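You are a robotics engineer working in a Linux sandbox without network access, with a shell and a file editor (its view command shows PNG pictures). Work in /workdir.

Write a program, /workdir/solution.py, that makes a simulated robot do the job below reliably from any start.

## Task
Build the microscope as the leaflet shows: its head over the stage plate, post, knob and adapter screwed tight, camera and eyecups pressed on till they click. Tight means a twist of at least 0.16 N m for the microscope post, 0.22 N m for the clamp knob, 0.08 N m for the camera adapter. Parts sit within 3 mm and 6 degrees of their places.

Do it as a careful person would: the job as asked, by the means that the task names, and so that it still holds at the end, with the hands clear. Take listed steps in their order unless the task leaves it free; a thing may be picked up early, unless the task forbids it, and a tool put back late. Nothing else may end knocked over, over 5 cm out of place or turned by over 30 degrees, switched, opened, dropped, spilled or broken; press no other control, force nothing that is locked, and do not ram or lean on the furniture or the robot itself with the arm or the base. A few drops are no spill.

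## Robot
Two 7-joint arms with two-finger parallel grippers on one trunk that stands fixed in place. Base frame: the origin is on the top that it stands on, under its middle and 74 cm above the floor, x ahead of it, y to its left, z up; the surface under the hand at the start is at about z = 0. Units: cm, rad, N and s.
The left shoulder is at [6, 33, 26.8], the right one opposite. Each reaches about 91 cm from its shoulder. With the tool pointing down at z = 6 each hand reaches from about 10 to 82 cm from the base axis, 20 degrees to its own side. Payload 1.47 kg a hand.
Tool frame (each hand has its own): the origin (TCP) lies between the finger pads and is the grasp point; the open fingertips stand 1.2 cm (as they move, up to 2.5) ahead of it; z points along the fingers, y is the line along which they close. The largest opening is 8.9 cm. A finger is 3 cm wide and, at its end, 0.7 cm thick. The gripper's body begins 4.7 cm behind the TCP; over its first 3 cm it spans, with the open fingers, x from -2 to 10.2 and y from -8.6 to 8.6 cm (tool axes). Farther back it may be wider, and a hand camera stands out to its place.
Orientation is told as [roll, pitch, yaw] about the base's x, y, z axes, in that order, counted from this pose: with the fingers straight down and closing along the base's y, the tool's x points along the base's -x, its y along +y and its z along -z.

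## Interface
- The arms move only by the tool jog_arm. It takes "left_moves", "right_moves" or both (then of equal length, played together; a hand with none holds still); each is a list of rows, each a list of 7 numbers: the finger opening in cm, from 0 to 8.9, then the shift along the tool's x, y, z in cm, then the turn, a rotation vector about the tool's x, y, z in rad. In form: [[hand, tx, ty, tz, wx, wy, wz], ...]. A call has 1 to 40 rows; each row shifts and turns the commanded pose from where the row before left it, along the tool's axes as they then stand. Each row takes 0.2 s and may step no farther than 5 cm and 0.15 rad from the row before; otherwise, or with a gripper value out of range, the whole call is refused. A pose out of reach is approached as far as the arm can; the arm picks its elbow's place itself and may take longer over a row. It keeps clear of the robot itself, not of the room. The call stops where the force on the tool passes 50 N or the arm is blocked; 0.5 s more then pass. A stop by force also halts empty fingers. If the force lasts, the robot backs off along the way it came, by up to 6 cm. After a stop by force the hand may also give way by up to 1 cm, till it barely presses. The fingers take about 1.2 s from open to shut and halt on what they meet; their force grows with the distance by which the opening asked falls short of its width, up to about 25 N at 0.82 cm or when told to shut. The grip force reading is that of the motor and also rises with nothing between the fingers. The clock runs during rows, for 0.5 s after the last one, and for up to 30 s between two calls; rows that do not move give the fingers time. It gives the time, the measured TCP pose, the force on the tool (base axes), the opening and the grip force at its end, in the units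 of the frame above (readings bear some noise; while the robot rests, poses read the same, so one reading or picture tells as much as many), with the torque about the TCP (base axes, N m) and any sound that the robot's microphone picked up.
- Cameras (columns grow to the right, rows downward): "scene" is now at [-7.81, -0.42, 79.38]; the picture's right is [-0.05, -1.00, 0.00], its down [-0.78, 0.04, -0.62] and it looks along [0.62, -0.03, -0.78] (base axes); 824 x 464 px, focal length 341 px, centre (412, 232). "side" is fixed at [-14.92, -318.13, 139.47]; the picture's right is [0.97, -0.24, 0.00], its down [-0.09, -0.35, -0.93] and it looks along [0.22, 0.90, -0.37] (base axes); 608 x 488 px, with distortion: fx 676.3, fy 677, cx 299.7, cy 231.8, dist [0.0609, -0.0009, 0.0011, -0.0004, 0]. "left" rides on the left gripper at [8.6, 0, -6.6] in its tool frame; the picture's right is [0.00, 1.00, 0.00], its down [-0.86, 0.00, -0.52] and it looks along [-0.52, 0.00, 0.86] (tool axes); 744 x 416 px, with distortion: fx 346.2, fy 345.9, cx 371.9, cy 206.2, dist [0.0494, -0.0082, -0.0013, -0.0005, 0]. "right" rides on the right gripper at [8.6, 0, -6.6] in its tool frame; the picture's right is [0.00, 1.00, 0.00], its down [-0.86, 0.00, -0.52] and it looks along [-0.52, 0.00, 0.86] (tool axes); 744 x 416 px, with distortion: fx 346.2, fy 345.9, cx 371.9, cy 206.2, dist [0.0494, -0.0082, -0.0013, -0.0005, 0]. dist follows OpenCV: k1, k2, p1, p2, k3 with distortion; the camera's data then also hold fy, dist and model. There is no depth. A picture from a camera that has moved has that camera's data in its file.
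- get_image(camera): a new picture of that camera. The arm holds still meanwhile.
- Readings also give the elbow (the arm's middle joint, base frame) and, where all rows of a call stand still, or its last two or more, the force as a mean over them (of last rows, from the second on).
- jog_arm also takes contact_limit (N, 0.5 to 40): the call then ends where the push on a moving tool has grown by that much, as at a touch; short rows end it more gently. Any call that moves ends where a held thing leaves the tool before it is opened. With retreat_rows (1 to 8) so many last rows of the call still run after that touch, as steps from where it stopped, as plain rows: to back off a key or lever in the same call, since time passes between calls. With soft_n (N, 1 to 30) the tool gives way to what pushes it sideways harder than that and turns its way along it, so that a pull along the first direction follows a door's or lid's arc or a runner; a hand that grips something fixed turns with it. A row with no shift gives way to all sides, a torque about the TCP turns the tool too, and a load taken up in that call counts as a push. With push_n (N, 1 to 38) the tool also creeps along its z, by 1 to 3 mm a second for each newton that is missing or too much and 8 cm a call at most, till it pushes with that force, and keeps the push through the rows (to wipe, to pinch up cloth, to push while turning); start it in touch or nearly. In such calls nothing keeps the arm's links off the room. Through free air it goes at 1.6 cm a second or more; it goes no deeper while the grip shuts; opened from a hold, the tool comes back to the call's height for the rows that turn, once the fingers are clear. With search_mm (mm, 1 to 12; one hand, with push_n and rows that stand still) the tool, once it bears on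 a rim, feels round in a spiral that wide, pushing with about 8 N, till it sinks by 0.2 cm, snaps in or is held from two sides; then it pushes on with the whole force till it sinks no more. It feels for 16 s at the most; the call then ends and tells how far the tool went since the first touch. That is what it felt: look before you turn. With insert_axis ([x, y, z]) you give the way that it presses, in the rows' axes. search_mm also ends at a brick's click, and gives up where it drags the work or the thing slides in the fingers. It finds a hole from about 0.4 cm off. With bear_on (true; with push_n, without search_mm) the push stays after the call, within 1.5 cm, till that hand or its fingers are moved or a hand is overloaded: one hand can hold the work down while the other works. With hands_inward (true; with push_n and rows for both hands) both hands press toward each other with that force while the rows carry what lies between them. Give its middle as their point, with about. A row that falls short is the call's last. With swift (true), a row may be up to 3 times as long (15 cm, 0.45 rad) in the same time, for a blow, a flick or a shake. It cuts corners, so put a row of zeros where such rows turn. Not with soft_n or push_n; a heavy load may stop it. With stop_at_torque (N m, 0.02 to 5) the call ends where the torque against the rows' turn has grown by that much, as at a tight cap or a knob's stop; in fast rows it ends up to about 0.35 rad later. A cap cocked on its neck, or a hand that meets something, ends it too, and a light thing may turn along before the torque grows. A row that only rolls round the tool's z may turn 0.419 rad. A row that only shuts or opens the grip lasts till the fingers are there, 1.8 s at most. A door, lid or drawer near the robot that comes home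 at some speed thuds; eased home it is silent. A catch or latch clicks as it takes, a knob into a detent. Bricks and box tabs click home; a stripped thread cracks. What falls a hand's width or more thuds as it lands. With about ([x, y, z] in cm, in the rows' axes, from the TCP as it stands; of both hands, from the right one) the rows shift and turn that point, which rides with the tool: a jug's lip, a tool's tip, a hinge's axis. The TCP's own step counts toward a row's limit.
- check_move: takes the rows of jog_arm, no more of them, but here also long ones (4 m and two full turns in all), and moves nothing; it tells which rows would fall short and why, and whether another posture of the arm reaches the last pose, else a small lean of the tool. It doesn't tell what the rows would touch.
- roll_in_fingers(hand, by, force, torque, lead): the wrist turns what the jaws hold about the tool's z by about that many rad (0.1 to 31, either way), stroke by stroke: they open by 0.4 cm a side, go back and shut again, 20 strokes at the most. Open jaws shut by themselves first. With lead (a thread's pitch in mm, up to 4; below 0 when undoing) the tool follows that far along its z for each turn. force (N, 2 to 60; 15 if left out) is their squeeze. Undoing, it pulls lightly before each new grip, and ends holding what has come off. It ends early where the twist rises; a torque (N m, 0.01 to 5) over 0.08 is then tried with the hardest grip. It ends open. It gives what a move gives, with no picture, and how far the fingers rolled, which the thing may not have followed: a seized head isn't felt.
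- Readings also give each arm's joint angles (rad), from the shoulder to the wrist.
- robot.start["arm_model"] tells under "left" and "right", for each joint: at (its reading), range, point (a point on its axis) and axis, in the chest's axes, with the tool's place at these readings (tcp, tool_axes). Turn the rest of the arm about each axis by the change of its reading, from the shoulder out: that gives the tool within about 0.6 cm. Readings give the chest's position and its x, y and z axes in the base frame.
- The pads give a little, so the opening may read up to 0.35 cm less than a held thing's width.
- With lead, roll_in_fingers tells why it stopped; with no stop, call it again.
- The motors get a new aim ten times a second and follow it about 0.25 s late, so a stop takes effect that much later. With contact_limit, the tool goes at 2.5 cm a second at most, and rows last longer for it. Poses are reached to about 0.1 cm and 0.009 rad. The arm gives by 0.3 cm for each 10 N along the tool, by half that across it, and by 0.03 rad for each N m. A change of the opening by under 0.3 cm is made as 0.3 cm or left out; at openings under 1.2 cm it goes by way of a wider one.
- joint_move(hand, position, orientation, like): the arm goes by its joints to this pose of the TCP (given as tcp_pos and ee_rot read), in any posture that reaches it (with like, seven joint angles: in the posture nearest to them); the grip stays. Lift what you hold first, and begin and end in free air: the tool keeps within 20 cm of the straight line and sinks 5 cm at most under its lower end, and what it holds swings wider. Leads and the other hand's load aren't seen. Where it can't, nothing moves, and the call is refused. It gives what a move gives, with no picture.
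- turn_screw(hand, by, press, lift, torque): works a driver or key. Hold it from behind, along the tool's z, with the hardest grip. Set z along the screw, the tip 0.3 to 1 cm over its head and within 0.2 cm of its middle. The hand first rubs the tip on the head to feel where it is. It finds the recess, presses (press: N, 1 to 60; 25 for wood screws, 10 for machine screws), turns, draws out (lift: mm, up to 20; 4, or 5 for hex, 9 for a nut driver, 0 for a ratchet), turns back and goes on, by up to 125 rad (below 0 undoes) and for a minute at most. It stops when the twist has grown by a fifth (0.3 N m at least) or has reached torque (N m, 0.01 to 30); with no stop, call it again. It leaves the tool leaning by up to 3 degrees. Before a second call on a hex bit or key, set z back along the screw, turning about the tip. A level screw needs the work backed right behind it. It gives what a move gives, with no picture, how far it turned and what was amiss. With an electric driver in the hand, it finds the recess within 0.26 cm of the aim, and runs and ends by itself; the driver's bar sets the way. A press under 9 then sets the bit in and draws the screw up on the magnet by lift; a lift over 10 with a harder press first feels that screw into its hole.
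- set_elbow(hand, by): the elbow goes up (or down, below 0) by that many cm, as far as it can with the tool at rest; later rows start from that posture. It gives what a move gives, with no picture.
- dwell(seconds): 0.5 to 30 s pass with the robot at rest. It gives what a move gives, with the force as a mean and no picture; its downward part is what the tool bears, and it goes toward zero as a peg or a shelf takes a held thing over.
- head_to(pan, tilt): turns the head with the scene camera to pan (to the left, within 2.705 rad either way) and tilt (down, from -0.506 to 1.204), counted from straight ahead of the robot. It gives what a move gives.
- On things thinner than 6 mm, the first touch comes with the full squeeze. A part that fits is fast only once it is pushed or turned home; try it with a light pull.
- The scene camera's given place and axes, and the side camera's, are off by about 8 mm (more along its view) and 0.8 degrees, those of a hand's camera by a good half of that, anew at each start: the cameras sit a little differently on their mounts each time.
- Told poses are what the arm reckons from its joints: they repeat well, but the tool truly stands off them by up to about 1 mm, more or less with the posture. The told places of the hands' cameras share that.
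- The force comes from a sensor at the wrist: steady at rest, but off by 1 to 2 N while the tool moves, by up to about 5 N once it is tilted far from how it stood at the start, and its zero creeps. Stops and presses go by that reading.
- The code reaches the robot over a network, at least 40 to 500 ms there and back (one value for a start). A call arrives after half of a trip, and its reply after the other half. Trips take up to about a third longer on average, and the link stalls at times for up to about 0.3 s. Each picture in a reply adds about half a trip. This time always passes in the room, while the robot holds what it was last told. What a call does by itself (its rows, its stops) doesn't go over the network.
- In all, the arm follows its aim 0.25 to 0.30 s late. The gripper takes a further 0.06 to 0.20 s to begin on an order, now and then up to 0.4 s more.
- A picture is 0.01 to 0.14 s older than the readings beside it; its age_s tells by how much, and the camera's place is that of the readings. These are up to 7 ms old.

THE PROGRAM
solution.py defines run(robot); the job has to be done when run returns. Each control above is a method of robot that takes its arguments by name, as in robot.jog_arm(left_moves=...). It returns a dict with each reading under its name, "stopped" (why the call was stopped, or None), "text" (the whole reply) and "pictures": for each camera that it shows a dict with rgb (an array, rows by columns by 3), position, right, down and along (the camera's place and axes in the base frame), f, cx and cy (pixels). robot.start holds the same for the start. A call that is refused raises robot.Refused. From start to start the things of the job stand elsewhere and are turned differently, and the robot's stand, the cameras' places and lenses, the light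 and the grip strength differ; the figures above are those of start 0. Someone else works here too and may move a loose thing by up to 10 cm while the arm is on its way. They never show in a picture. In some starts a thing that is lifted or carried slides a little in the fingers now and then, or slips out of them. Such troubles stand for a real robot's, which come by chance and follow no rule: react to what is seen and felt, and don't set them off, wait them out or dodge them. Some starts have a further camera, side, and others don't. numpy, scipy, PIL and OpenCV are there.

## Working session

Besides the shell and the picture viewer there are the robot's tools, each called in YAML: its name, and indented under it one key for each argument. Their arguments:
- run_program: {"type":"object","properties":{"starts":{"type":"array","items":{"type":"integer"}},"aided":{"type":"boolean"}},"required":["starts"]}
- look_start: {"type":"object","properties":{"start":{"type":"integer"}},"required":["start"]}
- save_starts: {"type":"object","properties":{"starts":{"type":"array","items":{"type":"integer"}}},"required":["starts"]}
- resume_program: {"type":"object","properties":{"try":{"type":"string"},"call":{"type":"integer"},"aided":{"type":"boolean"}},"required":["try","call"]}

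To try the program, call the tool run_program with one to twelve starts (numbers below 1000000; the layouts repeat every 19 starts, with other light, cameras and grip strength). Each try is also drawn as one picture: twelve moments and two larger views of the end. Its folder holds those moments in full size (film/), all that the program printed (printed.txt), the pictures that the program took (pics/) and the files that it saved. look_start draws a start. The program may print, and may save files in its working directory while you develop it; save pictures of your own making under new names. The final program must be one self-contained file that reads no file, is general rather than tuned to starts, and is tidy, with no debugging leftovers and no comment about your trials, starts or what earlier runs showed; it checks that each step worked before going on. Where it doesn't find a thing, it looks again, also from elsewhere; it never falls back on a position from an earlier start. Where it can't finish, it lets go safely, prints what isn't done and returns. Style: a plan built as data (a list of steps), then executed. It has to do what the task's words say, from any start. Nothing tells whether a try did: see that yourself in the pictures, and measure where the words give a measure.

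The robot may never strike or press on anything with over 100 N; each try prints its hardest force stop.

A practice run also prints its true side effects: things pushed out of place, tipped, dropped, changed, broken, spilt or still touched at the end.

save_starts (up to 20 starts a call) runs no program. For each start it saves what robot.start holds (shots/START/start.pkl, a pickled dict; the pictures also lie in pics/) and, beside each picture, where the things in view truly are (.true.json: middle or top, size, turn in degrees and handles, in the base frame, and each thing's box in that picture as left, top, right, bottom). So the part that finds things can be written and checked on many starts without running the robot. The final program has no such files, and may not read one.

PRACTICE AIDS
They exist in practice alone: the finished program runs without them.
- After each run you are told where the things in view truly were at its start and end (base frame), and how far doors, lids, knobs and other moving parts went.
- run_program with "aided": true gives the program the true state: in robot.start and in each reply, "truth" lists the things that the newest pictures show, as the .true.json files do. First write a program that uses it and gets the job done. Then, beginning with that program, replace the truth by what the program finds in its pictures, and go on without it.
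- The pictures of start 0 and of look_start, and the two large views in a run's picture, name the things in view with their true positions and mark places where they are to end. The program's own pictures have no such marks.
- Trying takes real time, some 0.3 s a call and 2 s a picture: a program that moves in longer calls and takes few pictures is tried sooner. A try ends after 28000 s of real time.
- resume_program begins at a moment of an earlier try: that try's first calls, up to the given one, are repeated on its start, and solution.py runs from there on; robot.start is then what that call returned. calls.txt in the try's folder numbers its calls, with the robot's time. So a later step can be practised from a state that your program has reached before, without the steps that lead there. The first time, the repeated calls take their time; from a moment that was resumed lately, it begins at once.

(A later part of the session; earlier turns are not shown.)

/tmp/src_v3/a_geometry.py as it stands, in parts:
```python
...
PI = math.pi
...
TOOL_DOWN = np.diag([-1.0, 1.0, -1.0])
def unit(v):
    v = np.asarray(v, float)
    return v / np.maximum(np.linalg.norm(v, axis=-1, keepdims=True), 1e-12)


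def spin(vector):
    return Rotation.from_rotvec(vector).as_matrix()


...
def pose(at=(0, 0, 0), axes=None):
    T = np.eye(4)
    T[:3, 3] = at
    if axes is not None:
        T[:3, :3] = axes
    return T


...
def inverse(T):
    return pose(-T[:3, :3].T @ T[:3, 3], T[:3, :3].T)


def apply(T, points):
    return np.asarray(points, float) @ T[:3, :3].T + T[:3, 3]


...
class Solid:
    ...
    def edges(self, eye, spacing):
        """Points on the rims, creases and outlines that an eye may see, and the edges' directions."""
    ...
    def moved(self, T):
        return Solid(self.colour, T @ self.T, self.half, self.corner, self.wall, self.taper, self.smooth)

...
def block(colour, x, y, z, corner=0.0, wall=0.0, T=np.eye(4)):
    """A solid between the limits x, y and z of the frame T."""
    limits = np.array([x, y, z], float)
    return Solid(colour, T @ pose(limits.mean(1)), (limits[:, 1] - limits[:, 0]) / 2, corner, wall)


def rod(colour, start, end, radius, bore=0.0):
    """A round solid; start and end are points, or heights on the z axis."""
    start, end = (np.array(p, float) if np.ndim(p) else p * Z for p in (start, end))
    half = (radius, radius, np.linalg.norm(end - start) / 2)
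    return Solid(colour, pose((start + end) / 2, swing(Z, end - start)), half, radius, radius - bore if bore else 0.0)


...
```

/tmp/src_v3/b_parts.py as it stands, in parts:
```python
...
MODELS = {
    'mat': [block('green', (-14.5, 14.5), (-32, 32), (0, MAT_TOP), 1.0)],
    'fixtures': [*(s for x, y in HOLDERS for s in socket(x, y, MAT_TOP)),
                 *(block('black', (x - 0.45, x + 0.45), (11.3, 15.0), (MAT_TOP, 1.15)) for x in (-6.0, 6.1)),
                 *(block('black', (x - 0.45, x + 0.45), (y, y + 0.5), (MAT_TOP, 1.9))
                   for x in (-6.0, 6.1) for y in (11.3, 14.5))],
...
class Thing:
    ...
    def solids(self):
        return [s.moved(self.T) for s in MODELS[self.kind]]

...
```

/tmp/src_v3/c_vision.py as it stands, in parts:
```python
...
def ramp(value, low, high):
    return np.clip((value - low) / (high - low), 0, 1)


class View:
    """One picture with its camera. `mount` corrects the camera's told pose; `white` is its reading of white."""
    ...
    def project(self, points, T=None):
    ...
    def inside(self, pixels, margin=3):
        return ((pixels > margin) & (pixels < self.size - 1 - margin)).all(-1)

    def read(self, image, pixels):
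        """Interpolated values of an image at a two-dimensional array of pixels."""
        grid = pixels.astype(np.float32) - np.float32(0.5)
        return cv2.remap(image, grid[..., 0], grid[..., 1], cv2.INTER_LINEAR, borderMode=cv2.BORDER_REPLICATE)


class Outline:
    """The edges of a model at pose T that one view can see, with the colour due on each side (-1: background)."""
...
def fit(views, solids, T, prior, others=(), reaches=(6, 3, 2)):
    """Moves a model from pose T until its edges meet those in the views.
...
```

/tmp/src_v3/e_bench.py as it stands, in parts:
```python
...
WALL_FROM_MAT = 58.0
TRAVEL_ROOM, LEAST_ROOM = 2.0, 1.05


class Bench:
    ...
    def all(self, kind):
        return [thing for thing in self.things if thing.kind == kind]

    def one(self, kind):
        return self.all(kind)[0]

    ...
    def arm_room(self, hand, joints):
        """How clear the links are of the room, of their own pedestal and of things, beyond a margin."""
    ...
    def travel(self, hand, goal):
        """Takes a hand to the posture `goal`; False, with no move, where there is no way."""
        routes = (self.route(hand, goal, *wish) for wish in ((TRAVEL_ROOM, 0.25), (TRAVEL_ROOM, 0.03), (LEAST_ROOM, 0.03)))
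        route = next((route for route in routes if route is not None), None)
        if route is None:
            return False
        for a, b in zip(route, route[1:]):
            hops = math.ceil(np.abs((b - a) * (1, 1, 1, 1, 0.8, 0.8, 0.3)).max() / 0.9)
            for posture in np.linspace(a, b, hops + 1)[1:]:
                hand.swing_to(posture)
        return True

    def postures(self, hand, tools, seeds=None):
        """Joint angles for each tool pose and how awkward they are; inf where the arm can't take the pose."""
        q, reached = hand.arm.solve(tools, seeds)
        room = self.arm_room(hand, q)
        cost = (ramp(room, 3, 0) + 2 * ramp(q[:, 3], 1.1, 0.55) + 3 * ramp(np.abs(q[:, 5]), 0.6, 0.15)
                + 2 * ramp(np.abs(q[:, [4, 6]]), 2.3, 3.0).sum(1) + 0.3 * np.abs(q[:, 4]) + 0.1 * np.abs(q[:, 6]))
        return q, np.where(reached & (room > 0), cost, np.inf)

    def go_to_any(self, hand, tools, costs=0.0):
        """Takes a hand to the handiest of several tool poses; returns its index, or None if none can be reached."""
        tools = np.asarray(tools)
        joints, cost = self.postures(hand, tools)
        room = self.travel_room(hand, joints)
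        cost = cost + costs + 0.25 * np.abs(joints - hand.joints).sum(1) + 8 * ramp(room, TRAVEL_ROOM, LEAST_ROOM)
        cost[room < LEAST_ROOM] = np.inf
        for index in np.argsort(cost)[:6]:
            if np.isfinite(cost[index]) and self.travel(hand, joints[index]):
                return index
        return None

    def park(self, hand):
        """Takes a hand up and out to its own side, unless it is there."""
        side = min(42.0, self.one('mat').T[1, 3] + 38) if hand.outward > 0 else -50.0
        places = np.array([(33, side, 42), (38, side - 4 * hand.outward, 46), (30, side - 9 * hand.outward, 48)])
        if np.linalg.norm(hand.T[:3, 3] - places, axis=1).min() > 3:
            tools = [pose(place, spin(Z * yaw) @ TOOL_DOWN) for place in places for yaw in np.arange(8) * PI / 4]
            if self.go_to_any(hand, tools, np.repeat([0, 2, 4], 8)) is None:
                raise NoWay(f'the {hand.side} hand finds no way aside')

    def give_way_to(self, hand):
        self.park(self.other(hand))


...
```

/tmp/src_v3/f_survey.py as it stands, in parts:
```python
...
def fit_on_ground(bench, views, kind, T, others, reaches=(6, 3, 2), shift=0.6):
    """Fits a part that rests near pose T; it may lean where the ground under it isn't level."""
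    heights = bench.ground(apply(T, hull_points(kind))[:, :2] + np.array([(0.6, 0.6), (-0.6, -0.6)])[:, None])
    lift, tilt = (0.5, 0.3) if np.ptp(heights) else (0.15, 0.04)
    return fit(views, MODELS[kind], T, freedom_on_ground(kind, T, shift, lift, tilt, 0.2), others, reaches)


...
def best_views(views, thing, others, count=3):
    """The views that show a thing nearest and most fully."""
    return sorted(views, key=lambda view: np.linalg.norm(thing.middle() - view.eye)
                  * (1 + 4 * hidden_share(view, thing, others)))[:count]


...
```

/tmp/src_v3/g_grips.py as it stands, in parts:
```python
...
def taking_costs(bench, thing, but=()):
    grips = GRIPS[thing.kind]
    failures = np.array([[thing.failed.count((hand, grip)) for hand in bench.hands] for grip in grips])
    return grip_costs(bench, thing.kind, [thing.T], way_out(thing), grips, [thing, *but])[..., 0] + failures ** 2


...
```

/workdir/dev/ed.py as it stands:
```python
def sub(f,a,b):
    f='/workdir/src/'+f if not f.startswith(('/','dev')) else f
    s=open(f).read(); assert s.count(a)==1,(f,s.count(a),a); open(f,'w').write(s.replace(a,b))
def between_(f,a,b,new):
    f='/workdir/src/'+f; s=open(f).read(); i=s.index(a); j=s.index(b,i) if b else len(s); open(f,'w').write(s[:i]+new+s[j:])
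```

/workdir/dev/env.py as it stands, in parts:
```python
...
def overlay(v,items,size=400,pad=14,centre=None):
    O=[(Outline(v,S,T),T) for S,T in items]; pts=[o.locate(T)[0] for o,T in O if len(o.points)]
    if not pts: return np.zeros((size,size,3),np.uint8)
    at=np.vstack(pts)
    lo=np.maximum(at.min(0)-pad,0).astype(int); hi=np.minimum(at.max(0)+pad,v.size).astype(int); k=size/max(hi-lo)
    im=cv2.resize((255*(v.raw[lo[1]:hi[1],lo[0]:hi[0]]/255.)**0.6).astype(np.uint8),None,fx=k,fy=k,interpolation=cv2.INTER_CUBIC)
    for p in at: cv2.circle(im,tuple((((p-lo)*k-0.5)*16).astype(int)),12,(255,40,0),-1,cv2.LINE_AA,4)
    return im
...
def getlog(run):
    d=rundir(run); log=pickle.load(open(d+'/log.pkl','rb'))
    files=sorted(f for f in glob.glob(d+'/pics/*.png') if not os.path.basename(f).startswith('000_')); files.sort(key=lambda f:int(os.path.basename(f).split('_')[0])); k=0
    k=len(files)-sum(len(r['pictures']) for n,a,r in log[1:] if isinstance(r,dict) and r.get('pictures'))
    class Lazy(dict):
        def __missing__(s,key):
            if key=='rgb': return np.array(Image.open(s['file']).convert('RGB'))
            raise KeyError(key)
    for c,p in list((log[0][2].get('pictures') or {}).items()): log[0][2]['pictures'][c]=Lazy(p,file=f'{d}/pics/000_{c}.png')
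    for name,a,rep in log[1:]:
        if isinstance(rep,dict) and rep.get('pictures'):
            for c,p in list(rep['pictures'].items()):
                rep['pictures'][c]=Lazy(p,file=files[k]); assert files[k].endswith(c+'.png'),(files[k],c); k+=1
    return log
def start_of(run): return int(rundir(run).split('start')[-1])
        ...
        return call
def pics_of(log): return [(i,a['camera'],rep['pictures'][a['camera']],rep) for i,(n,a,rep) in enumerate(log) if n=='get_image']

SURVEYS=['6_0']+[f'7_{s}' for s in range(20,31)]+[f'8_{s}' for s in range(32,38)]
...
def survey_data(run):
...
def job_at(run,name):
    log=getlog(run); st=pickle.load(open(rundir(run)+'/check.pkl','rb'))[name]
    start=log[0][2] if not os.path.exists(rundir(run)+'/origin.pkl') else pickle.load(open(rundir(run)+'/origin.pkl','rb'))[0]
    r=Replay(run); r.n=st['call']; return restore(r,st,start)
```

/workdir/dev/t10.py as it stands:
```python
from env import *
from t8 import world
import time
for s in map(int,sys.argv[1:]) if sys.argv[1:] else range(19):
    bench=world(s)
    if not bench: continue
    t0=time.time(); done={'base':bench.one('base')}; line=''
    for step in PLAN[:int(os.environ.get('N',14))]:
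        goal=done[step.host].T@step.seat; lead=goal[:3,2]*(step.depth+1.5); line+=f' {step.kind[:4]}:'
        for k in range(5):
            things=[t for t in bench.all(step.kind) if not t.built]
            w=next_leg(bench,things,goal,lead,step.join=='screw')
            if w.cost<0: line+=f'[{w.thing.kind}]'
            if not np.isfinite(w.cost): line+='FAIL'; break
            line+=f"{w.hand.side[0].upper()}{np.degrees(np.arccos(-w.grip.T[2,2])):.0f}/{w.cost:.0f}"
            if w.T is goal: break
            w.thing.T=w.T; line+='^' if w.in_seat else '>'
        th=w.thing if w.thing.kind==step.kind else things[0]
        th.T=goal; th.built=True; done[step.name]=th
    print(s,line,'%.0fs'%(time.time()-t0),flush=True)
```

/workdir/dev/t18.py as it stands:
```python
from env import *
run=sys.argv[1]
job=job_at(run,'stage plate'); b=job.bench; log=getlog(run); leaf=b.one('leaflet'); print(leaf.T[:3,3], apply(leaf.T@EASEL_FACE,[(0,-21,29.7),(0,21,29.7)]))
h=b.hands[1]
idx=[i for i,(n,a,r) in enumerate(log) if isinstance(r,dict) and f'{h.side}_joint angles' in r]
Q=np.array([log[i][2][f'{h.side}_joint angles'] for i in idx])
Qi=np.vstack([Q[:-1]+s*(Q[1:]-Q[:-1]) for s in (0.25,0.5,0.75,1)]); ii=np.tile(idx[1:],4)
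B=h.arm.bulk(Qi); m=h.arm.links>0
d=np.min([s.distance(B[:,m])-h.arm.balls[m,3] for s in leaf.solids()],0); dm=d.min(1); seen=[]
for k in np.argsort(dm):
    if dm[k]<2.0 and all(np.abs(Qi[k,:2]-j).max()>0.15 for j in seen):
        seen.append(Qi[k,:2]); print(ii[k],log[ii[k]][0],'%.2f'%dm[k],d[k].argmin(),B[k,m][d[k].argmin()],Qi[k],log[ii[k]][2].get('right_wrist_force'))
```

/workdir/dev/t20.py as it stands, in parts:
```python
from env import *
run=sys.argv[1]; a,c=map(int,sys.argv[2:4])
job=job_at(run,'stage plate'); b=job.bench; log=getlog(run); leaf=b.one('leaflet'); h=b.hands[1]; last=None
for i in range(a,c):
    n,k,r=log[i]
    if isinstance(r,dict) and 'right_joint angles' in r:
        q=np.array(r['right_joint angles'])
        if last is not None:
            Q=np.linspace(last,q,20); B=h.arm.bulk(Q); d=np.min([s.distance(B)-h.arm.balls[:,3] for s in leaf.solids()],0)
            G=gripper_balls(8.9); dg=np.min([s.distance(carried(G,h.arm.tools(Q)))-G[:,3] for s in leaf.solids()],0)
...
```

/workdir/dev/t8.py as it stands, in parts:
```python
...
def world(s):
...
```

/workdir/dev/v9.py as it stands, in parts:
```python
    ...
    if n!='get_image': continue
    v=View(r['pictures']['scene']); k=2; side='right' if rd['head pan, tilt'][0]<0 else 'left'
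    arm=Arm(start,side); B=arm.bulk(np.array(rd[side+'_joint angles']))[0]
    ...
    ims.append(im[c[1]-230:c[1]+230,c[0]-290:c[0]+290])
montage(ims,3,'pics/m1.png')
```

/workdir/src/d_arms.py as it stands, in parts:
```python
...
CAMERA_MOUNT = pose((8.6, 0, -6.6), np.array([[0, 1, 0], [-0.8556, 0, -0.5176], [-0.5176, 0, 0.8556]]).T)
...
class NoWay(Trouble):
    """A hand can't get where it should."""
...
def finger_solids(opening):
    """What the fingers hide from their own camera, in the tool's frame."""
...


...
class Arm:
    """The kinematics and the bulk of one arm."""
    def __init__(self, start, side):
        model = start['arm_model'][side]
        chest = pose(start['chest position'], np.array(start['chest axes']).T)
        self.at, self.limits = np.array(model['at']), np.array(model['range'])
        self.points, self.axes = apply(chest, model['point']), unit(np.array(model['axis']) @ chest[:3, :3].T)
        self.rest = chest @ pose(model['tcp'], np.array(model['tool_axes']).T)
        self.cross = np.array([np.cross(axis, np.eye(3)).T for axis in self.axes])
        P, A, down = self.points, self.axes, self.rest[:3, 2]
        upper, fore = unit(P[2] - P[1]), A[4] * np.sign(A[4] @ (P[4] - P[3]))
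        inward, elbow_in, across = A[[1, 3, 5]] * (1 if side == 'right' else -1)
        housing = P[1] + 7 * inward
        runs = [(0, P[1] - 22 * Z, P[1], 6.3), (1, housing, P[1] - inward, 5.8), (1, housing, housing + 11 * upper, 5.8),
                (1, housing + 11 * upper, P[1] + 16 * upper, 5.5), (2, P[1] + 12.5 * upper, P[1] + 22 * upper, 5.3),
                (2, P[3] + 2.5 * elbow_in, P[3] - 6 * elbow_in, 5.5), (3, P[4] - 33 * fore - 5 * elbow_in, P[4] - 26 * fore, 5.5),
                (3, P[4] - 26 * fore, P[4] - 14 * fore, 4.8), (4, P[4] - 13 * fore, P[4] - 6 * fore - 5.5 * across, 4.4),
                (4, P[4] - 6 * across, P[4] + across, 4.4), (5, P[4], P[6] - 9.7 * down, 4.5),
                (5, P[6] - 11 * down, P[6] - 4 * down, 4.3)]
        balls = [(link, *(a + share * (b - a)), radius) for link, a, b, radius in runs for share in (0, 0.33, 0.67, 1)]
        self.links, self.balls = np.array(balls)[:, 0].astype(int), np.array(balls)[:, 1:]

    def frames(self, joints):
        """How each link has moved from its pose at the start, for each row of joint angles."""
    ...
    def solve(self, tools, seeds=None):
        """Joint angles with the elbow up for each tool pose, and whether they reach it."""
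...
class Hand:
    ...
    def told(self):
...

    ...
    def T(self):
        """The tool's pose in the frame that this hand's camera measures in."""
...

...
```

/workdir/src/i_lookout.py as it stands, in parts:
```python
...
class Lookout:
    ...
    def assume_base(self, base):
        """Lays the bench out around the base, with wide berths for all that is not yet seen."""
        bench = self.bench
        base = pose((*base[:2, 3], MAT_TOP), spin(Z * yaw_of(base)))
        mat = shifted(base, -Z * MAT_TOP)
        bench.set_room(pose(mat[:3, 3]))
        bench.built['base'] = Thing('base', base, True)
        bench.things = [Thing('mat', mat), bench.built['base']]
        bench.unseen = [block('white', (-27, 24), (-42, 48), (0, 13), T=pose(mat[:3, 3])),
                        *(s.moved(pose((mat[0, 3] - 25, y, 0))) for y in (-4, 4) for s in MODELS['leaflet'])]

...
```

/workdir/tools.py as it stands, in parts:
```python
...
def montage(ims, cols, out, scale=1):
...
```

```bash
cd /workdir && python3 - <<'E'
exec(open('dev/ed.py').read())
between_('d_arms.py',"        inward, elbow_in, across","        self.links, self.balls","""        shoulder_in, elbow_in, wrist_in = A[[1, 3, 5]] * (1 if side == 'right' else -1)
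        housing = [P[1] + 8.3 * shoulder_in + s * 2.2 * np.cross(A[1], upper) for s in (-1, 1)]
        runs = [(0, P[1] - 22 * Z, P[1], 6.3), (1, P[1] + 3 * shoulder_in, P[1] - shoulder_in, 5.8),
                *((1, edge - 2 * upper, edge + 12 * upper, 4.5) for edge in housing),
                (1, P[1] + 4 * shoulder_in + 12 * upper, P[1] + 12.5 * upper, 5.5), (2, P[1] + 15 * upper, P[1] + 22 * upper, 5.3),
                (2, P[3] + 2.5 * elbow_in, P[3] - 6 * elbow_in, 5.5), (3, P[4] - 33 * fore - 5 * elbow_in, P[4] - 26 * fore, 5.5),
                (3, P[4] - 26 * fore, P[4] - 14 * fore, 4.8), (4, P[4] - 13 * fore, P[4] - 6 * fore - 5.5 * wrist_in, 4.4),
                (4, P[4] - 6 * wrist_in, P[4] + wrist_in, 4.4), (5, P[4], P[6] - 9.7 * down, 4.5),
                (5, P[6] - 11 * down, P[6] - 4 * down, 4.3)]
        balls = [(link, *middle, radius) for link, a, b, radius in runs
                 for middle in np.linspace(a, b, 1 + math.ceil(1.3 * np.linalg.norm(b - a) / radius))]
""")
sub('i_lookout.py',"*(s.moved(pose((mat[0, 3] - 25, y, 0))) for y in (-4, 4) for s in MODELS['leaflet'])]",
 "*(s.moved(pose((x, y, 0))) for x in (17.5, mat[0, 3] - 25) for y in (-6, 6) for s in MODELS['leaflet'])]")
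between_('e_bench.py',"    def park(self, hand):","    def give_way_to","""    def park(self, hand):
        \"\"\"Takes a hand up and as far out to its own side as there is room.\"\"\"
        side = min(42.0, self.one('mat').T[1, 3] + 38) if hand.outward > 0 else 50.0
        places = np.array([(33, side, 42), (38, side - 4, 46), (30, side - 9, 48), (30, 29, 48), (30, 24, 48)])
        tools = [pose(place * (1, hand.outward, 1), spin(Z * yaw) @ TOOL_DOWN)
                 for place in places for yaw in np.arange(8) * PI / 4]
        if self.go_to_any(hand, tools, np.repeat([0, 2, 4, 6, 8], 8)) is None:
            raise NoWay(f'the {hand.side} hand finds no way aside')

""")
sub('e_bench.py',"hops = math.ceil(np.abs((b - a) * (1, 1, 1, 1, 0.8, 0.8, 0.3)).max() / 0.9)","hops = math.ceil(np.abs((b - a) * (1, 1, 1, 1, 0.8, 0.8, 0.3)).max() / 0.9 - 0.02)")
E
python3 dev/t20.py 21_41 17 21 | cut -c1-150;  python3 dev/t18.py 21_41; python3 dev/t17.py 21_39 21_40 | grep least; sed -n 1,40p dev/t8.py
```

```text
19 joint_move right [-0.56 -0.48 -0.01  1.94  0.    1.68 -2.14] [32.88, -50.02, 42.0] [-1.6, -28.3, 55.19] arm -1.23 ball 14 at 19; grip 27.97
20 joint_move left [-0.56 -0.48  0.    1.94 -0.    1.68 -2.13] [33.0, -49.97, 41.99] [-1.6, -28.3, 55.19] arm -1.23 ball 14 at 0; grip 27.97
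[21.32 -6.86  0.  ] [[ 16.27 -27.7   26.47]
 [ 17.86  14.27  26.49]]
42 joint_move -1.29 8 [ 12.9  -27.57  26.04] [-0.57 -0.48  0.    1.94  0.    1.68  1.79] [0.2, -0.4, 0.7]
364 joint_move -0.24 8 [ 11.95 -26.61  25.6 ] [-0.43 -0.33  0.    1.86 -0.01  1.58  0.19] [-0.1, -0.6, -0.2]
115 joint_move -0.23 11 [ 12.98 -25.26  29.22] [-0.08  0.87 -0.02  1.21 -0.09  1.79 -0.08] [0.0, 0.0, 0.8]
144 joint_move 0.21 9 [ 11.48 -26.35  27.04] [-0.41  0.24  0.04  2.3   0.98  0.93 -0.94] [-0.1, -0.2, 0.6]
156 jog_arm 0.47 10 [ 11.6  -25.73  28.34] [-0.21  0.65  0.04  1.72  0.36  0.87 -2.01] [0.0, -0.8, 0.6]
151 joint_move 0.76 10 [ 11.57 -25.86  28.94] [-0.25  0.49  0.04  1.85  0.53  0.95 -1.71] [-0.2, -0.4, -0.2]
364 joint_move 0.76 8 [ 11.04 -25.95  25.19] [-0.33 -0.17  0.02  1.77 -0.01  1.48  0.15] [-0.1, -0.6, -0.2]
140 joint_move 1.13 11 [ 12.01 -24.8   30.14] [-0.01  0.72 -0.    1.31  0.1   1.51  0.21] [0.2, -0.2, 0.8]
256 joint_move 1.67 8 [ 10.07 -25.29  25.51] [-0.17 -0.29 -0.06  1.82 -0.01  1.59  0.23] [0.1, -0.2, 0.0]
91 joint_move 1.75 12 [ 12.91 -23.69  31.67] [ 0.14  0.79 -0.    1.16  0.04  1.2   1.16] [-0.4, -0.9, 0.3]
364 joint_move 1.85 9 [  9.95 -25.39  27.62] [-0.22 -0.02  0.05  1.69 -0.01  1.38  0.12] [-0.1, -0.6, -0.2]
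   left leaflet least -0.48
   left room least 6.16
   right leaflet least 4.55
   right room least 7.35
   left leaflet least 3.85
   left room least 1.21
   right leaflet least -0.00
   right room least 10.92
from env import *
import time
exec(open('dev/mock.py').read())
def world(s):
    r=Mock(load(s)); readings=dict(r.start); hands=[Hand(r,h,readings) for h in('left','right')]; bench=Bench(hands)
    run=[x for x in SURVEYS if start_of(x)%19==s]
    f=f'dev/world{s}.pkl'
    if not os.path.exists(f):
        if not run: return None
        hs,views,base,tr=survey_data(run[0]); V=views['left']+views['right']
        mat=shifted(pose(base[:3,3],spin(Z*yaw_of(base))),-Z*MAT_TOP); bench.things=[Thing('mat',mat)]
        ch=Chart(V,mat[:2,3]+(-30,-42),mat[:2,3]+(25,50),0.25,bench.ground)
        known=[Thing('base',base,True),Thing('leaflet',find_leaflet(V,mat)),Thing('fixtures',mat)]
        for kind in ['head','focus arm','sleeve','post','camera','knob','stage plate','eyepiece','eyepiece','adapter','lamp','lamp','eyecup','eyecup']:
            known.append(candidates(bench,ch,kind,usual_rests(kind),known)[0][1])
        pickle.dump([(t.kind,t.T) for t in bench.things+known],open(f,'wb'))
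    bench.things=[Thing(k,T,k=='base') for k,T in pickle.load(open(f,'rb'))]; bench.set_room(bench.one('mat').T)
    return bench
if __name__=='__main__':
  for s in map(int,sys.argv[1:]) if sys.argv[1:] else range(19):
    bench=world(s)
    if not bench: continue
    t0=time.time(); done={'base':bench.one('base')}; line=''
    for step in PLAN:
        goal=done[step.host].T@step.seat; lead=goal[:3,2]*(step.depth+1.5); grips=GRIPS[step.kind]; best=None
        for th in bench.all(step.kind):
            if th.built: continue
            A=grip_costs(bench,th,[th.T],Z*LIFT,grips)[...,0]; C=grip_costs(bench,th,[goal],lead,grips)[...,0]
            if step.join=='screw' and step.kind!='post': C[[not g.axial for g in grips]]=np.inf
            c=A+C; g,h=np.unravel_index(c.argmin(),c.shape)
            if best is None or c[g,h]<best[0]: best=(c[g,h],th,g,h,A.min(),C.min())
        c,th,g,h,a,cc=best
        line+=f"{step.kind[:4]}:"+(f"{'LR'[h]}{np.degrees(np.arccos(-grips[g].T[2,2])):.0f}/{c:.1f} " if np.isfinite(c) else f"--({a:.1f},{cc:.1f}) ")
        th.T=goal; th.built=True; done[step.name]=th
    print(s,line,'%.0fs'%(time.time()-t0),flush=True)
```

```bash
cd /workdir && cp -r src /tmp/src_v4a && (time python3 dev/t10.py) > /tmp/t10_a.txt 2>&1; cat /tmp/t10_a.txt
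```

```text
0  stag:L0/3 lamp:R54/9^R0/1 lamp:R106/15>R37/5 post:L52/5>L0/0 slee:R37/1 focu:L0/0 knob:L0/1 head:R0/1 adap:R0/0 came:L0/1 eyep:R46/2 eyep:R37/2 eyec:L54/2 eyec:R46/3 26s
1  stag:L0/4 lamp:R54/12^L0/1 lamp:R74/7>R46/2 post:R69/4>R0/0 slee:L37/1 focu:L0/1 knob:L0/2 head:L0/0 adap:L14/6>L0/0 came:L14/2 eyep:L37/2 eyep:R46/2 eyec:L46/3 eyec:R54/3 31s
2  stag:L0/2 lamp:R106/16>R46/8^R0/1 lamp:R126/15>R46/4 post:R69/5>R0/0 slee:R37/1 focu:L0/1 knob:L0/2 head:R0/0 adap:L0/0 came:R14/1 eyep:L46/2 eyep:R46/2 eyec:L46/2 eyec:L54/3 29s
3  stag:R0/2 lamp:R74/9>R46/3 lamp:R106/11>L46/3 post:R69/4>R0/0 slee:R37/1 focu:L0/1 knob:L0/0 head:L0/0 adap:L0/1 came:R14/2 eyep:R46/2 eyep:R46/2 eyec:L54/2 eyec:R46/3 26s
4  stag:L0/3 lamp:L54/9>L29/3 lamp:R90/9>R46/3 post:R69/4>R0/0 slee:R37/1 focu:L0/1 knob:L0/1 head:R0/0 adap:L0/1 came:L0/0 eyep:L46/2 eyep:L46/2 eyec:L46/2 eyec:R46/2 26s
5  stag:R0/1 lamp:R69/12^R0/1 lamp:R90/8>L46/2 post:L52/5>L0/0 slee:R37/1 focu:L0/0 knob:L0/2 head:R0/1 adap:R0/1 came:L14/1 eyep:R46/2 eyep:R37/2 eyec:L54/2 eyec:R46/2 26s
6  stag:L0/4 lamp:L29/3 lamp:[sleeve]L37/-17>R46/4 post:R60/5>R0/0 slee:L37/1 focu:L0/0 knob:L0/1 head:R0/0 adap:L0/0 came:L0/0 eyep:L46/2 eyep:R46/2 eyec:L46/2 eyec:L46/2 21s
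7  stag:L0/3 lamp:R46/8^L0/1 lamp:R90/12>R46/3 post:R69/4>R0/0 slee:R37/1 focu:L0/1 knob:L0/1 head:R0/0 adap:L0/1 came:L0/1 eyep:R46/2 eyep:R46/2 eyec:L46/2 eyec:L54/2 25s
8  stag:L0/2 lamp:R46/8^R0/1 lamp:R106/10>L46/2 post:R52/6>R0/0 slee:R37/1 focu:L0/0 knob:L0/2 head:R0/0 adap:R14/6>R0/0 came:L0/1 eyep:R46/2 eyep:R37/2 eyec:L54/2 eyec:R46/3 31s
9  stag:L11/9>L0/3 lamp:L90/13>L37/4 lamp:R57/15>R46/4 post:L52/6>L0/0 slee:R37/1 focu:L0/1 knob:L0/1 head:L0/0 adap:L0/0 came:R0/0 eyep:R37/2 eyep:L46/2 eyec:L37/3 eyec:L46/3 28s
10  stag:R0/2 lamp:FAIL lamp:FAIL post:R69/5>L0/0 slee:L37/1 focu:R0/2 knob:L0/1 head:FAIL adap:L0/2 came:L0/0 eyep:L46/2 eyep:L46/2 eyec:L46/2 eyec:L54/2 21s
11  stag:R0/2 lamp:FAIL lamp:L54/7 post:R52/5>L0/0 slee:L37/1 focu:R0/2 knob:L0/1 head:FAIL adap:L0/2 came:L0/0 eyep:L46/2 eyep:L46/2 eyec:L46/2 eyec:L54/3 20s
13  stag:L0/3 lamp:R90/13>L46/6^L0/1 lamp:R90/9>L46/2 post:L52/5>L0/0 slee:R37/1 focu:L0/0 knob:L0/2 head:R0/0 adap:L0/1 came:L0/1 eyep:R46/2 eyep:R37/2 eyec:R46/2 eyec:R46/3 37s
14  stag:L0/3 lamp:L74/10>L29/4 lamp:L106/8>L46/3 post:R69/4>R0/0 slee:R37/1 focu:L0/0 knob:L0/1 head:R0/0 adap:L0/0 came:L0/0 eyep:L46/2 eyep:L46/2 eyec:L46/3 eyec:R46/3 29s
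15  stag:R0/4 lamp:L29/4 lamp:L90/9>R46/3 post:R52/4>R0/0 slee:R37/1 focu:L0/1 knob:L14/6>L0/1 head:R0/0 adap:L29/6>L0/0 came:L0/1 eyep:R37/2 eyep:L37/2 eyec:L46/3 eyec:R37/5 27s
16  stag:R0/2 lamp:R126/13>L46/7^L0/1 lamp:R106/9>L46/2 post:R69/4>R0/0 slee:R37/1 focu:R0/1 knob:L0/1 head:R0/0 adap:L0/0 came:L0/1 eyep:R46/2 eyep:R46/2 eyec:L46/2 eyec:L54/3 35s
17  stag:R0/2 lamp:R90/12>R46/7^R0/1 lamp:FAIL post:L52/5>L0/0 slee:R37/1 focu:L0/0 knob:R0/1 head:R0/0 adap:L0/1 came:L0/1 eyep:R46/2 eyep:R37/2 eyec:R46/2 eyec:R46/3 23s
18  stag:R0/1 lamp:L46/7^L0/1 lamp:R90/9>L46/2 post:L52/5>L0/0 slee:R37/1 focu:L0/1 knob:L0/1 head:R0/0 adap:L0/1 came:L0/0 eyep:R46/2 eyep:R37/2 eyec:L54/2 eyec:R46/3 24s

real	8m8.151s
user	8m5.413s
sys	0m2.537s
```

```bash
cd /workdir && cat > dev/v11.py <<'E'
from env import *
ims=[]
for run in sys.argv[1:]:
    job=job_at(run,'stage plate'); b=job.bench; log=getlog(run); H={h.side:h for h in b.hands}; rd={}; seen=[]
    for i,(n,a,r) in enumerate(log):
        if isinstance(r,dict): rd.update(r)
        if n!='get_image' or a['camera']=='scene': continue
        c=a['camera']; v=View(r['pictures'][c],H[c].mount,H[c].white)
        for h in b.hands:
            arm=h.arm; P,A=arm.points,arm.axes; inw=A[1]*(1 if h.side=='right' else -1); up=unit(P[2]-P[1]); q=np.array(rd[h.side+'_joint angles'])
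            F=arm.frames(q)[0,1]@pose(P[1],np.c_[np.cross(up,inw),up,inw]); mid=apply(F,(0,4,8))
            if not v.inside(v.project(mid),25) or (mid-v.eye)@v.T[:3,2]<5: continue
            key=np.r_[F[:3,:3].T@unit(v.eye-mid),h.outward]
            if any(np.linalg.norm(key-k)<0.3 for k in seen): continue
            seen.append(key)
            k=4; im=cv2.resize(v.raw,None,fx=k,fy=k,interpolation=cv2.INTER_CUBIC)
            S=block('white',(-5.5,5.5),(-5.5,17),(5,11.8),5.49)
            pts,_=S.edges(apply(inverse(F),v.eye),0.5)
            for p in v.project(apply(F,pts))*k: cv2.circle(im,tuple(p.astype(int)),1,(255,0,0),-1)
            cc=np.clip((v.project(mid)*k).astype(int),(220,220),(im.shape[1]-220,im.shape[0]-220)); im=im[cc[1]-220:cc[1]+220,cc[0]-220:cc[0]+220].copy()
            cv2.putText(im,f'{run} {i} {h.side} {np.linalg.norm(mid-v.eye):.0f}',(5,15),0,0.5,(255,255,0),1); ims.append(im)
print(len(ims)); montage(ims[:12],4,'pics/m1.png')
E
python3 dev/v11.py 21_39 21_40 21_41
```

```text
5
```

View /workdir/pics/m1.png

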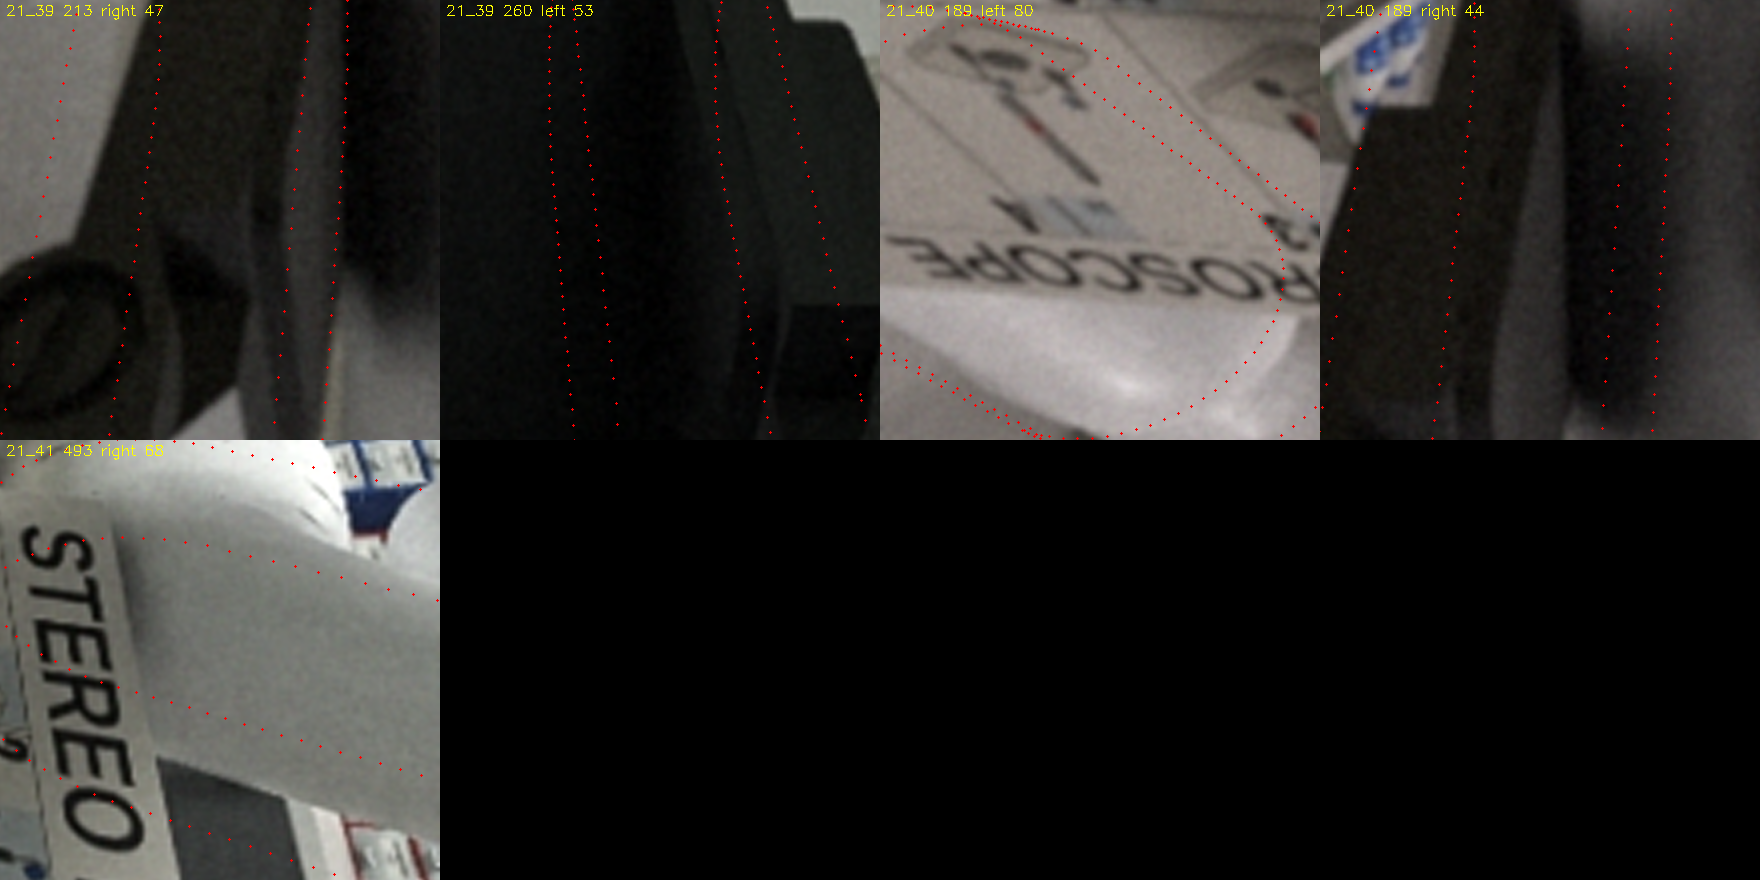

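```bash
cd /workdir && cat > dev/v11.py <<'E'
from env import *
log=getlog('24'); start=log[0][2]; ims=[]; rd=dict(start)
for i,(n,a,r) in enumerate(log):
    if isinstance(r,dict): rd.update(r)
    if n!='get_image': continue
    v=View(r['pictures']['scene']); side='right' if rd['head pan, tilt'][0]<0 else 'left'
    arm=Arm(start,side); P,A=arm.points,arm.axes; inw=A[1]*(1 if side=='right' else -1); up=unit(P[2]-P[1]); q=np.array(rd[side+'_joint angles'])
    F=arm.frames(q)[0,1]@pose(P[1],np.c_[np.cross(up,inw),up,inw]); mid=apply(F,(0,4,4))
    k=3; im=cv2.resize(v.raw,None,fx=k,fy=k,interpolation=cv2.INTER_CUBIC)
    for S,col in ((block('white',(-5,5),(-5,17),(5.5,11.0),4.99),(255,0,0)),(rod('w',-5,5.5,5.0),(0,0,255))):
        pts,_=S.edges(apply(inverse(F),v.eye),0.7)
        for p in v.project(apply(F,pts))*k: cv2.circle(im,tuple(p.astype(int)),1,col,-1)
    pts,_=rod('w',P[1]*(1,1,0),P[1]*(1,1,0.02),6.3).edges(v.eye,0.7)
    for p in v.project(pts)*k: cv2.circle(im,tuple(p.astype(int)),1,(0,160,0),-1)
    cc=np.clip((v.project(mid)*k).astype(int),(220,220),(im.shape[1]-220,im.shape[0]-220)); im=im[cc[1]-220:cc[1]+220,cc[0]-220:cc[0]+220].copy()
    cv2.putText(im,f'{q[:2]} {np.linalg.norm(mid-v.eye):.0f}',(5,15),0,0.5,(255,255,0),1); ims.append(im)
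montage(ims[:6],3,'pics/m1.png')
E
python3 dev/v11.py
```

```text
(no output)
```

View /workdir/pics/m1.png

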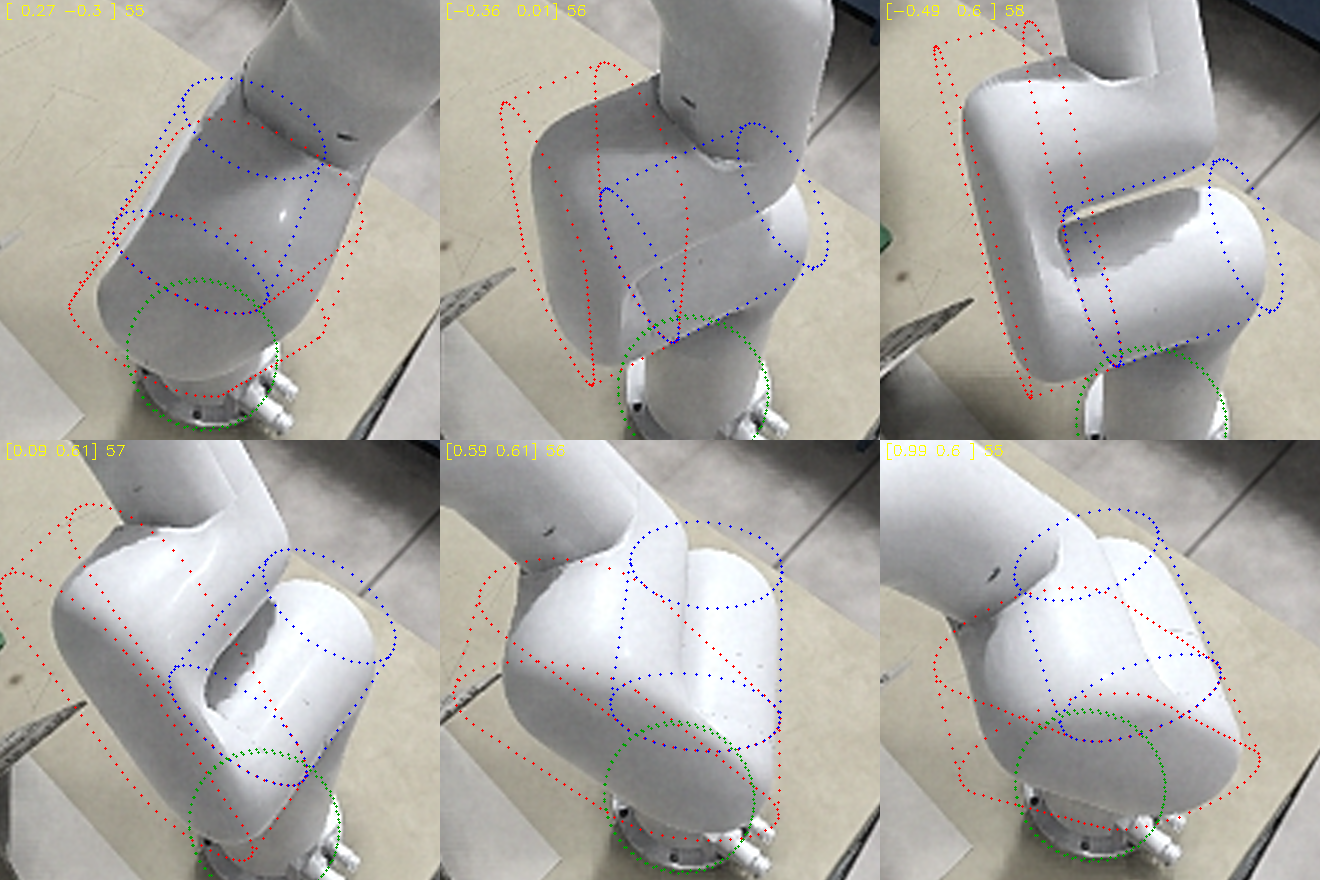

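```bash
cd /workdir && cat > dev/t19.py <<'E'
from env import *
run=sys.argv[1]
job=job_at(run,'stage plate'); b=job.bench; log=getlog(run); leaf=b.one('leaflet'); H={h.side:h for h in b.hands}; ims=[]
for i,c,p,rep in pics_of(log):
    if c=='scene' or i>140: continue
    v=View(p,H[c].mount,H[c].white); v.tool=v.told@inverse(CAMERA_MOUNT); v.screens=[s.moved(v.tool) for s in finger_solids(8.9)]
    o=Outline(v,MODELS['leaflet'],leaf.T)
    if len(o.points)<40: continue
    # offset of the bottom edge, on the bench level, at several y
    T,st=fit([v],MODELS['leaflet'],leaf.T,np.array([1,0.01,0.01,0.001,0.001,0.05]),(),(14,8,4,2))
    ys=o.points[:,1]; lo,hi=np.percentile(ys,[5,95])
    print(i,c,len(o.points),'y %.0f..%.0f'%(lo,hi),(apply(T,[(9,lo,0),(9,hi,0)])-apply(leaf.T,[(9,lo,0),(9,hi,0)]))[:,0],'%.2f'%st)
E
python3 dev/t19.py 21_41; python3 dev/t20.py 21_41 60 120 | awk '{print $1,$2,$3,$4,$5,$6,$7, $(NF-7),$(NF-6),$(NF-4),$NF}' | sort -k9 -n | head -8
```

```text
5 right 100 y -4..21 [0.01 0.01] 0.65
7 right 128 y -4..21 [-0.11 -0.14] 0.83
9 right 89 y -1..21 [ 0.17 -0.21] 0.56
11 right 104 y -21..5 [0.02 0.03] 0.64
13 right 200 y -21..21 [-0.1   0.02] 0.50
15 right 86 y -21..-6 [-0.02 -0.03] 0.48
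22 left 85 y -0..21 [ 0.19 -0.17] 0.63
24 left 134 y -5..20 [ 0.17 -0.28] 0.85
26 left 89 y -4..21 [ 0.23 -0.19] 0.86
28 left 60 y 17..21 [-0.02  0.05] 0.57
30 left 95 y -3..21 [ 0.44 -0.06] 0.60
44 left 46 y 11..21 [0.33 0.62] 0.34
80 right 42 y 1..7 [-0.33 -0.45] 0.85
87 right 122 y -10..21 [ 0.27 -0.31] 0.75
89 right 175 y -11..21 [ 0.07 -0.57] 0.40
104 right 48 y -13..-3 [0.13 0.12] 0.01
111 right 43 y -9..-0 [-0.7  -0.17] 0.08
116 right 180 y -21..1 [-0.57 -1.96] 0.27
119 right 87 y -21..-3 [0.52 0.24] 0.16
134 right 94 y -0..16 [ 0.3  -0.02] 0.85
136 right 163 y -12..21 [ 0.37 -0.12] 0.40
139 right 94 y -21..-0 [-1.02 -1.02] 0.16
115 joint_move right [-0.08 0.87 -0.02 1.21 arm -0.23 17 23.85
117 jog_arm [-0.1 0.82 -0.02 1.37 -0.08 arm -0.23 17 22.48
118 jog_arm [-0.11 0.78 -0.02 1.52 -0.08 arm -0.01 17 19.86
62 jog_arm [-0.08 0.7 -0.02 1.62 -0.01 arm 0.90 17 31.35
63 jog_arm [-0.08 0.7 -0.02 1.62 -0.01 arm 0.90 17 31.35
64 jog_arm [-0.08 0.7 -0.02 1.62 -0.01 arm 0.90 17 31.34
65 jog_arm [-0.08 0.63 -0.02 1.52 -0.01 arm 0.90 17 31.34
73 jog_arm [-0.13 0.58 0.02 1.87 0.04 arm 1.27 16 26.84
```

```bash
cd /workdir && python3 - <<'E'
exec(open('dev/ed.py').read())
sub('d_arms.py',"housing = [P[1] + 8.3 * shoulder_in + s * 2.2 * np.cross(A[1], upper) for s in (-1, 1)]","housing = [P[1] + 7.6 * shoulder_in + s * 1.9 * np.cross(A[1], upper) for s in (-1, 1)]")
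sub('d_arms.py',"(1, edge - 2 * upper, edge + 12 * upper, 4.5)","(1, edge - 2 * upper, edge + 12 * upper, 4.0)")
sub('d_arms.py',"(1, P[1] + 3 * shoulder_in, P[1] - shoulder_in, 5.8)","(1, P[1] + 3 * shoulder_in, P[1], 5.8)")
between_('e_bench.py',"    def postures(self","    def go_to_any","""    def postures(self, hand, tools, seeds=None):
        \"\"\"Joint angles for each tool pose and how awkward they are; inf where the arm can't take the pose.

        Without seeds, the elbow leans inward where that gives a cramped arm more room.
        \"\"\"
        q, reached = hand.arm.solve(tools, seeds)
        room = self.arm_room(hand, q)
        cost = (ramp(room, 3, 0) + 2 * ramp(q[:, 3], 1.1, 0.55) + 3 * ramp(np.abs(q[:, 5]), 0.6, 0.15)
                + 2 * ramp(np.abs(q[:, [4, 6]]), 2.3, 3.0).sum(1) + 0.3 * np.abs(q[:, 4]) + 0.1 * np.abs(q[:, 6]))
        cost = np.where(reached & (room > 0), cost, np.inf)
        cramped = np.flatnonzero(reached & (room < 1.0) & (q[:, 0] < 0.5))
        if seeds is None and len(cramped):
            leaning, other_cost = self.postures(hand, tools[cramped], q[cramped] + SWIVEL * np.array([1, 0, -1, 0, 0, 0, 0]))
            better = other_cost < cost[cramped]
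            q[cramped[better]], cost[cramped[better]] = leaning[better], other_cost[better]
        return q, cost

""")
sub('e_bench.py',"TRAVEL_ROOM, LEAST_ROOM = 2.0, 1.05\n","TRAVEL_ROOM, LEAST_ROOM = 2.0, 1.05\nSWIVEL = 0.6\n")
E
N=8 python3 dev/t10.py 10 11 17; python3 dev/t18.py 21_41 | head -5
```

```text
10  stag:R0/2 lamp:R46/8^L0/1 lamp:R106/10>R46/3 post:R69/4>R0/0 slee:L37/1 focu:R0/1 knob:L0/1 head:R0/0 21s
11  stag:R0/2 lamp:FAIL lamp:R54/6 post:R52/5>R0/0 slee:L37/1 focu:R0/2 knob:L0/1 head:R0/0 12s
17  stag:R0/2 lamp:R90/12>R46/7^R0/1 lamp:FAIL post:L52/5>L0/0 slee:R37/1 focu:L0/0 knob:R0/1 head:R0/0 16s
[21.32 -6.86  0.  ] [[ 16.27 -27.7   26.47]
 [ 17.86  14.27  26.49]]
42 joint_move -0.16 8 [ 12.3  -28.02  25.9 ] [-0.57 -0.48  0.    1.94  0.    1.68  1.79] [0.2, -0.4, 0.7]
115 joint_move 0.59 11 [ 12.73 -25.94  29.45] [-0.08  0.87 -0.02  1.21 -0.09  1.79 -0.08] [0.0, 0.0, 0.8]
364 joint_move 0.80 8 [ 11.4  -27.13  25.51] [-0.43 -0.33  0.    1.86 -0.01  1.58  0.19] [-0.1, -0.6, -0.2]
```

```bash
cd /workdir && cat > dev/v12.py <<'E'
from env import *
from t8 import world
ims=[]
for s in map(int,sys.argv[1:]):
    run=[x for x in SURVEYS if start_of(x)%19==s][0]
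    hs,views,base,tr=survey_data(run); bench=world(s); V=views['left']+views['right']
    for lamp in bench.all('lamp'):
        vs=best_views(V,lamp,bench.solids([lamp]),3)
        T,st=fit_on_ground(bench,vs,'lamp',lamp.T,bench.solids([lamp]))
        c=taking_costs(bench,lamp); lamp.T=T; c2=taking_costs(bench,lamp)
        print(s,lamp.middle(),T[:3,2],T[2,:3],'%.2f'%st,c.min(0),c2.min(0),'mat',apply(inverse(bench.one('mat').T),lamp.middle()))
        if c2.min()>5: ims+= [overlay(v,[(MODELS['lamp'],T)],420,45) for v in vs[:2]]
montage(ims,4,'pics/m1.png')
E
python3 dev/v12.py 0 11 17
```

```text
0 [ 68.12 -26.89   0.79] [-0.21 -0.98 -0.02] [ 0.17  0.98 -0.02] 0.64 [ inf 4.88] [inf inf] mat [ 16.72 -18.9    0.79]
0 [ 60.55 -39.46   1.29] [ 0.48 -0.87 -0.12] [-0.01  0.99 -0.12] 0.49 [ inf 1.31] [ inf 1.39] mat [  9.11 -31.46   1.29]
11 [ 67.46 -16.29   1.48] [-0.37  0.93 -0.01] [ 0.52  0.85 -0.01] 0.60 [inf inf] [inf inf] mat [ 16.13 -18.12   1.49]
11 [ 66.43 -12.2    0.57] [-0.65  0.76  0.07] [0.08 0.99 0.07] 0.51 [inf inf] [inf inf] mat [ 15.09 -14.03   0.58]
17 [ 69.42 -26.56   1.18] [ 0.99  0.07 -0.08] [ 0.05  1.   -0.08] 0.58 [inf 1.1] [ inf 1.29] mat [ 17.73 -18.7    1.18]
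17 [ 59.16 -31.75   1.62] [0.07 1.   0.04] [0.01 1.   0.04] 0.46 [inf inf] [inf inf] mat [  7.45 -23.85   1.62]
```

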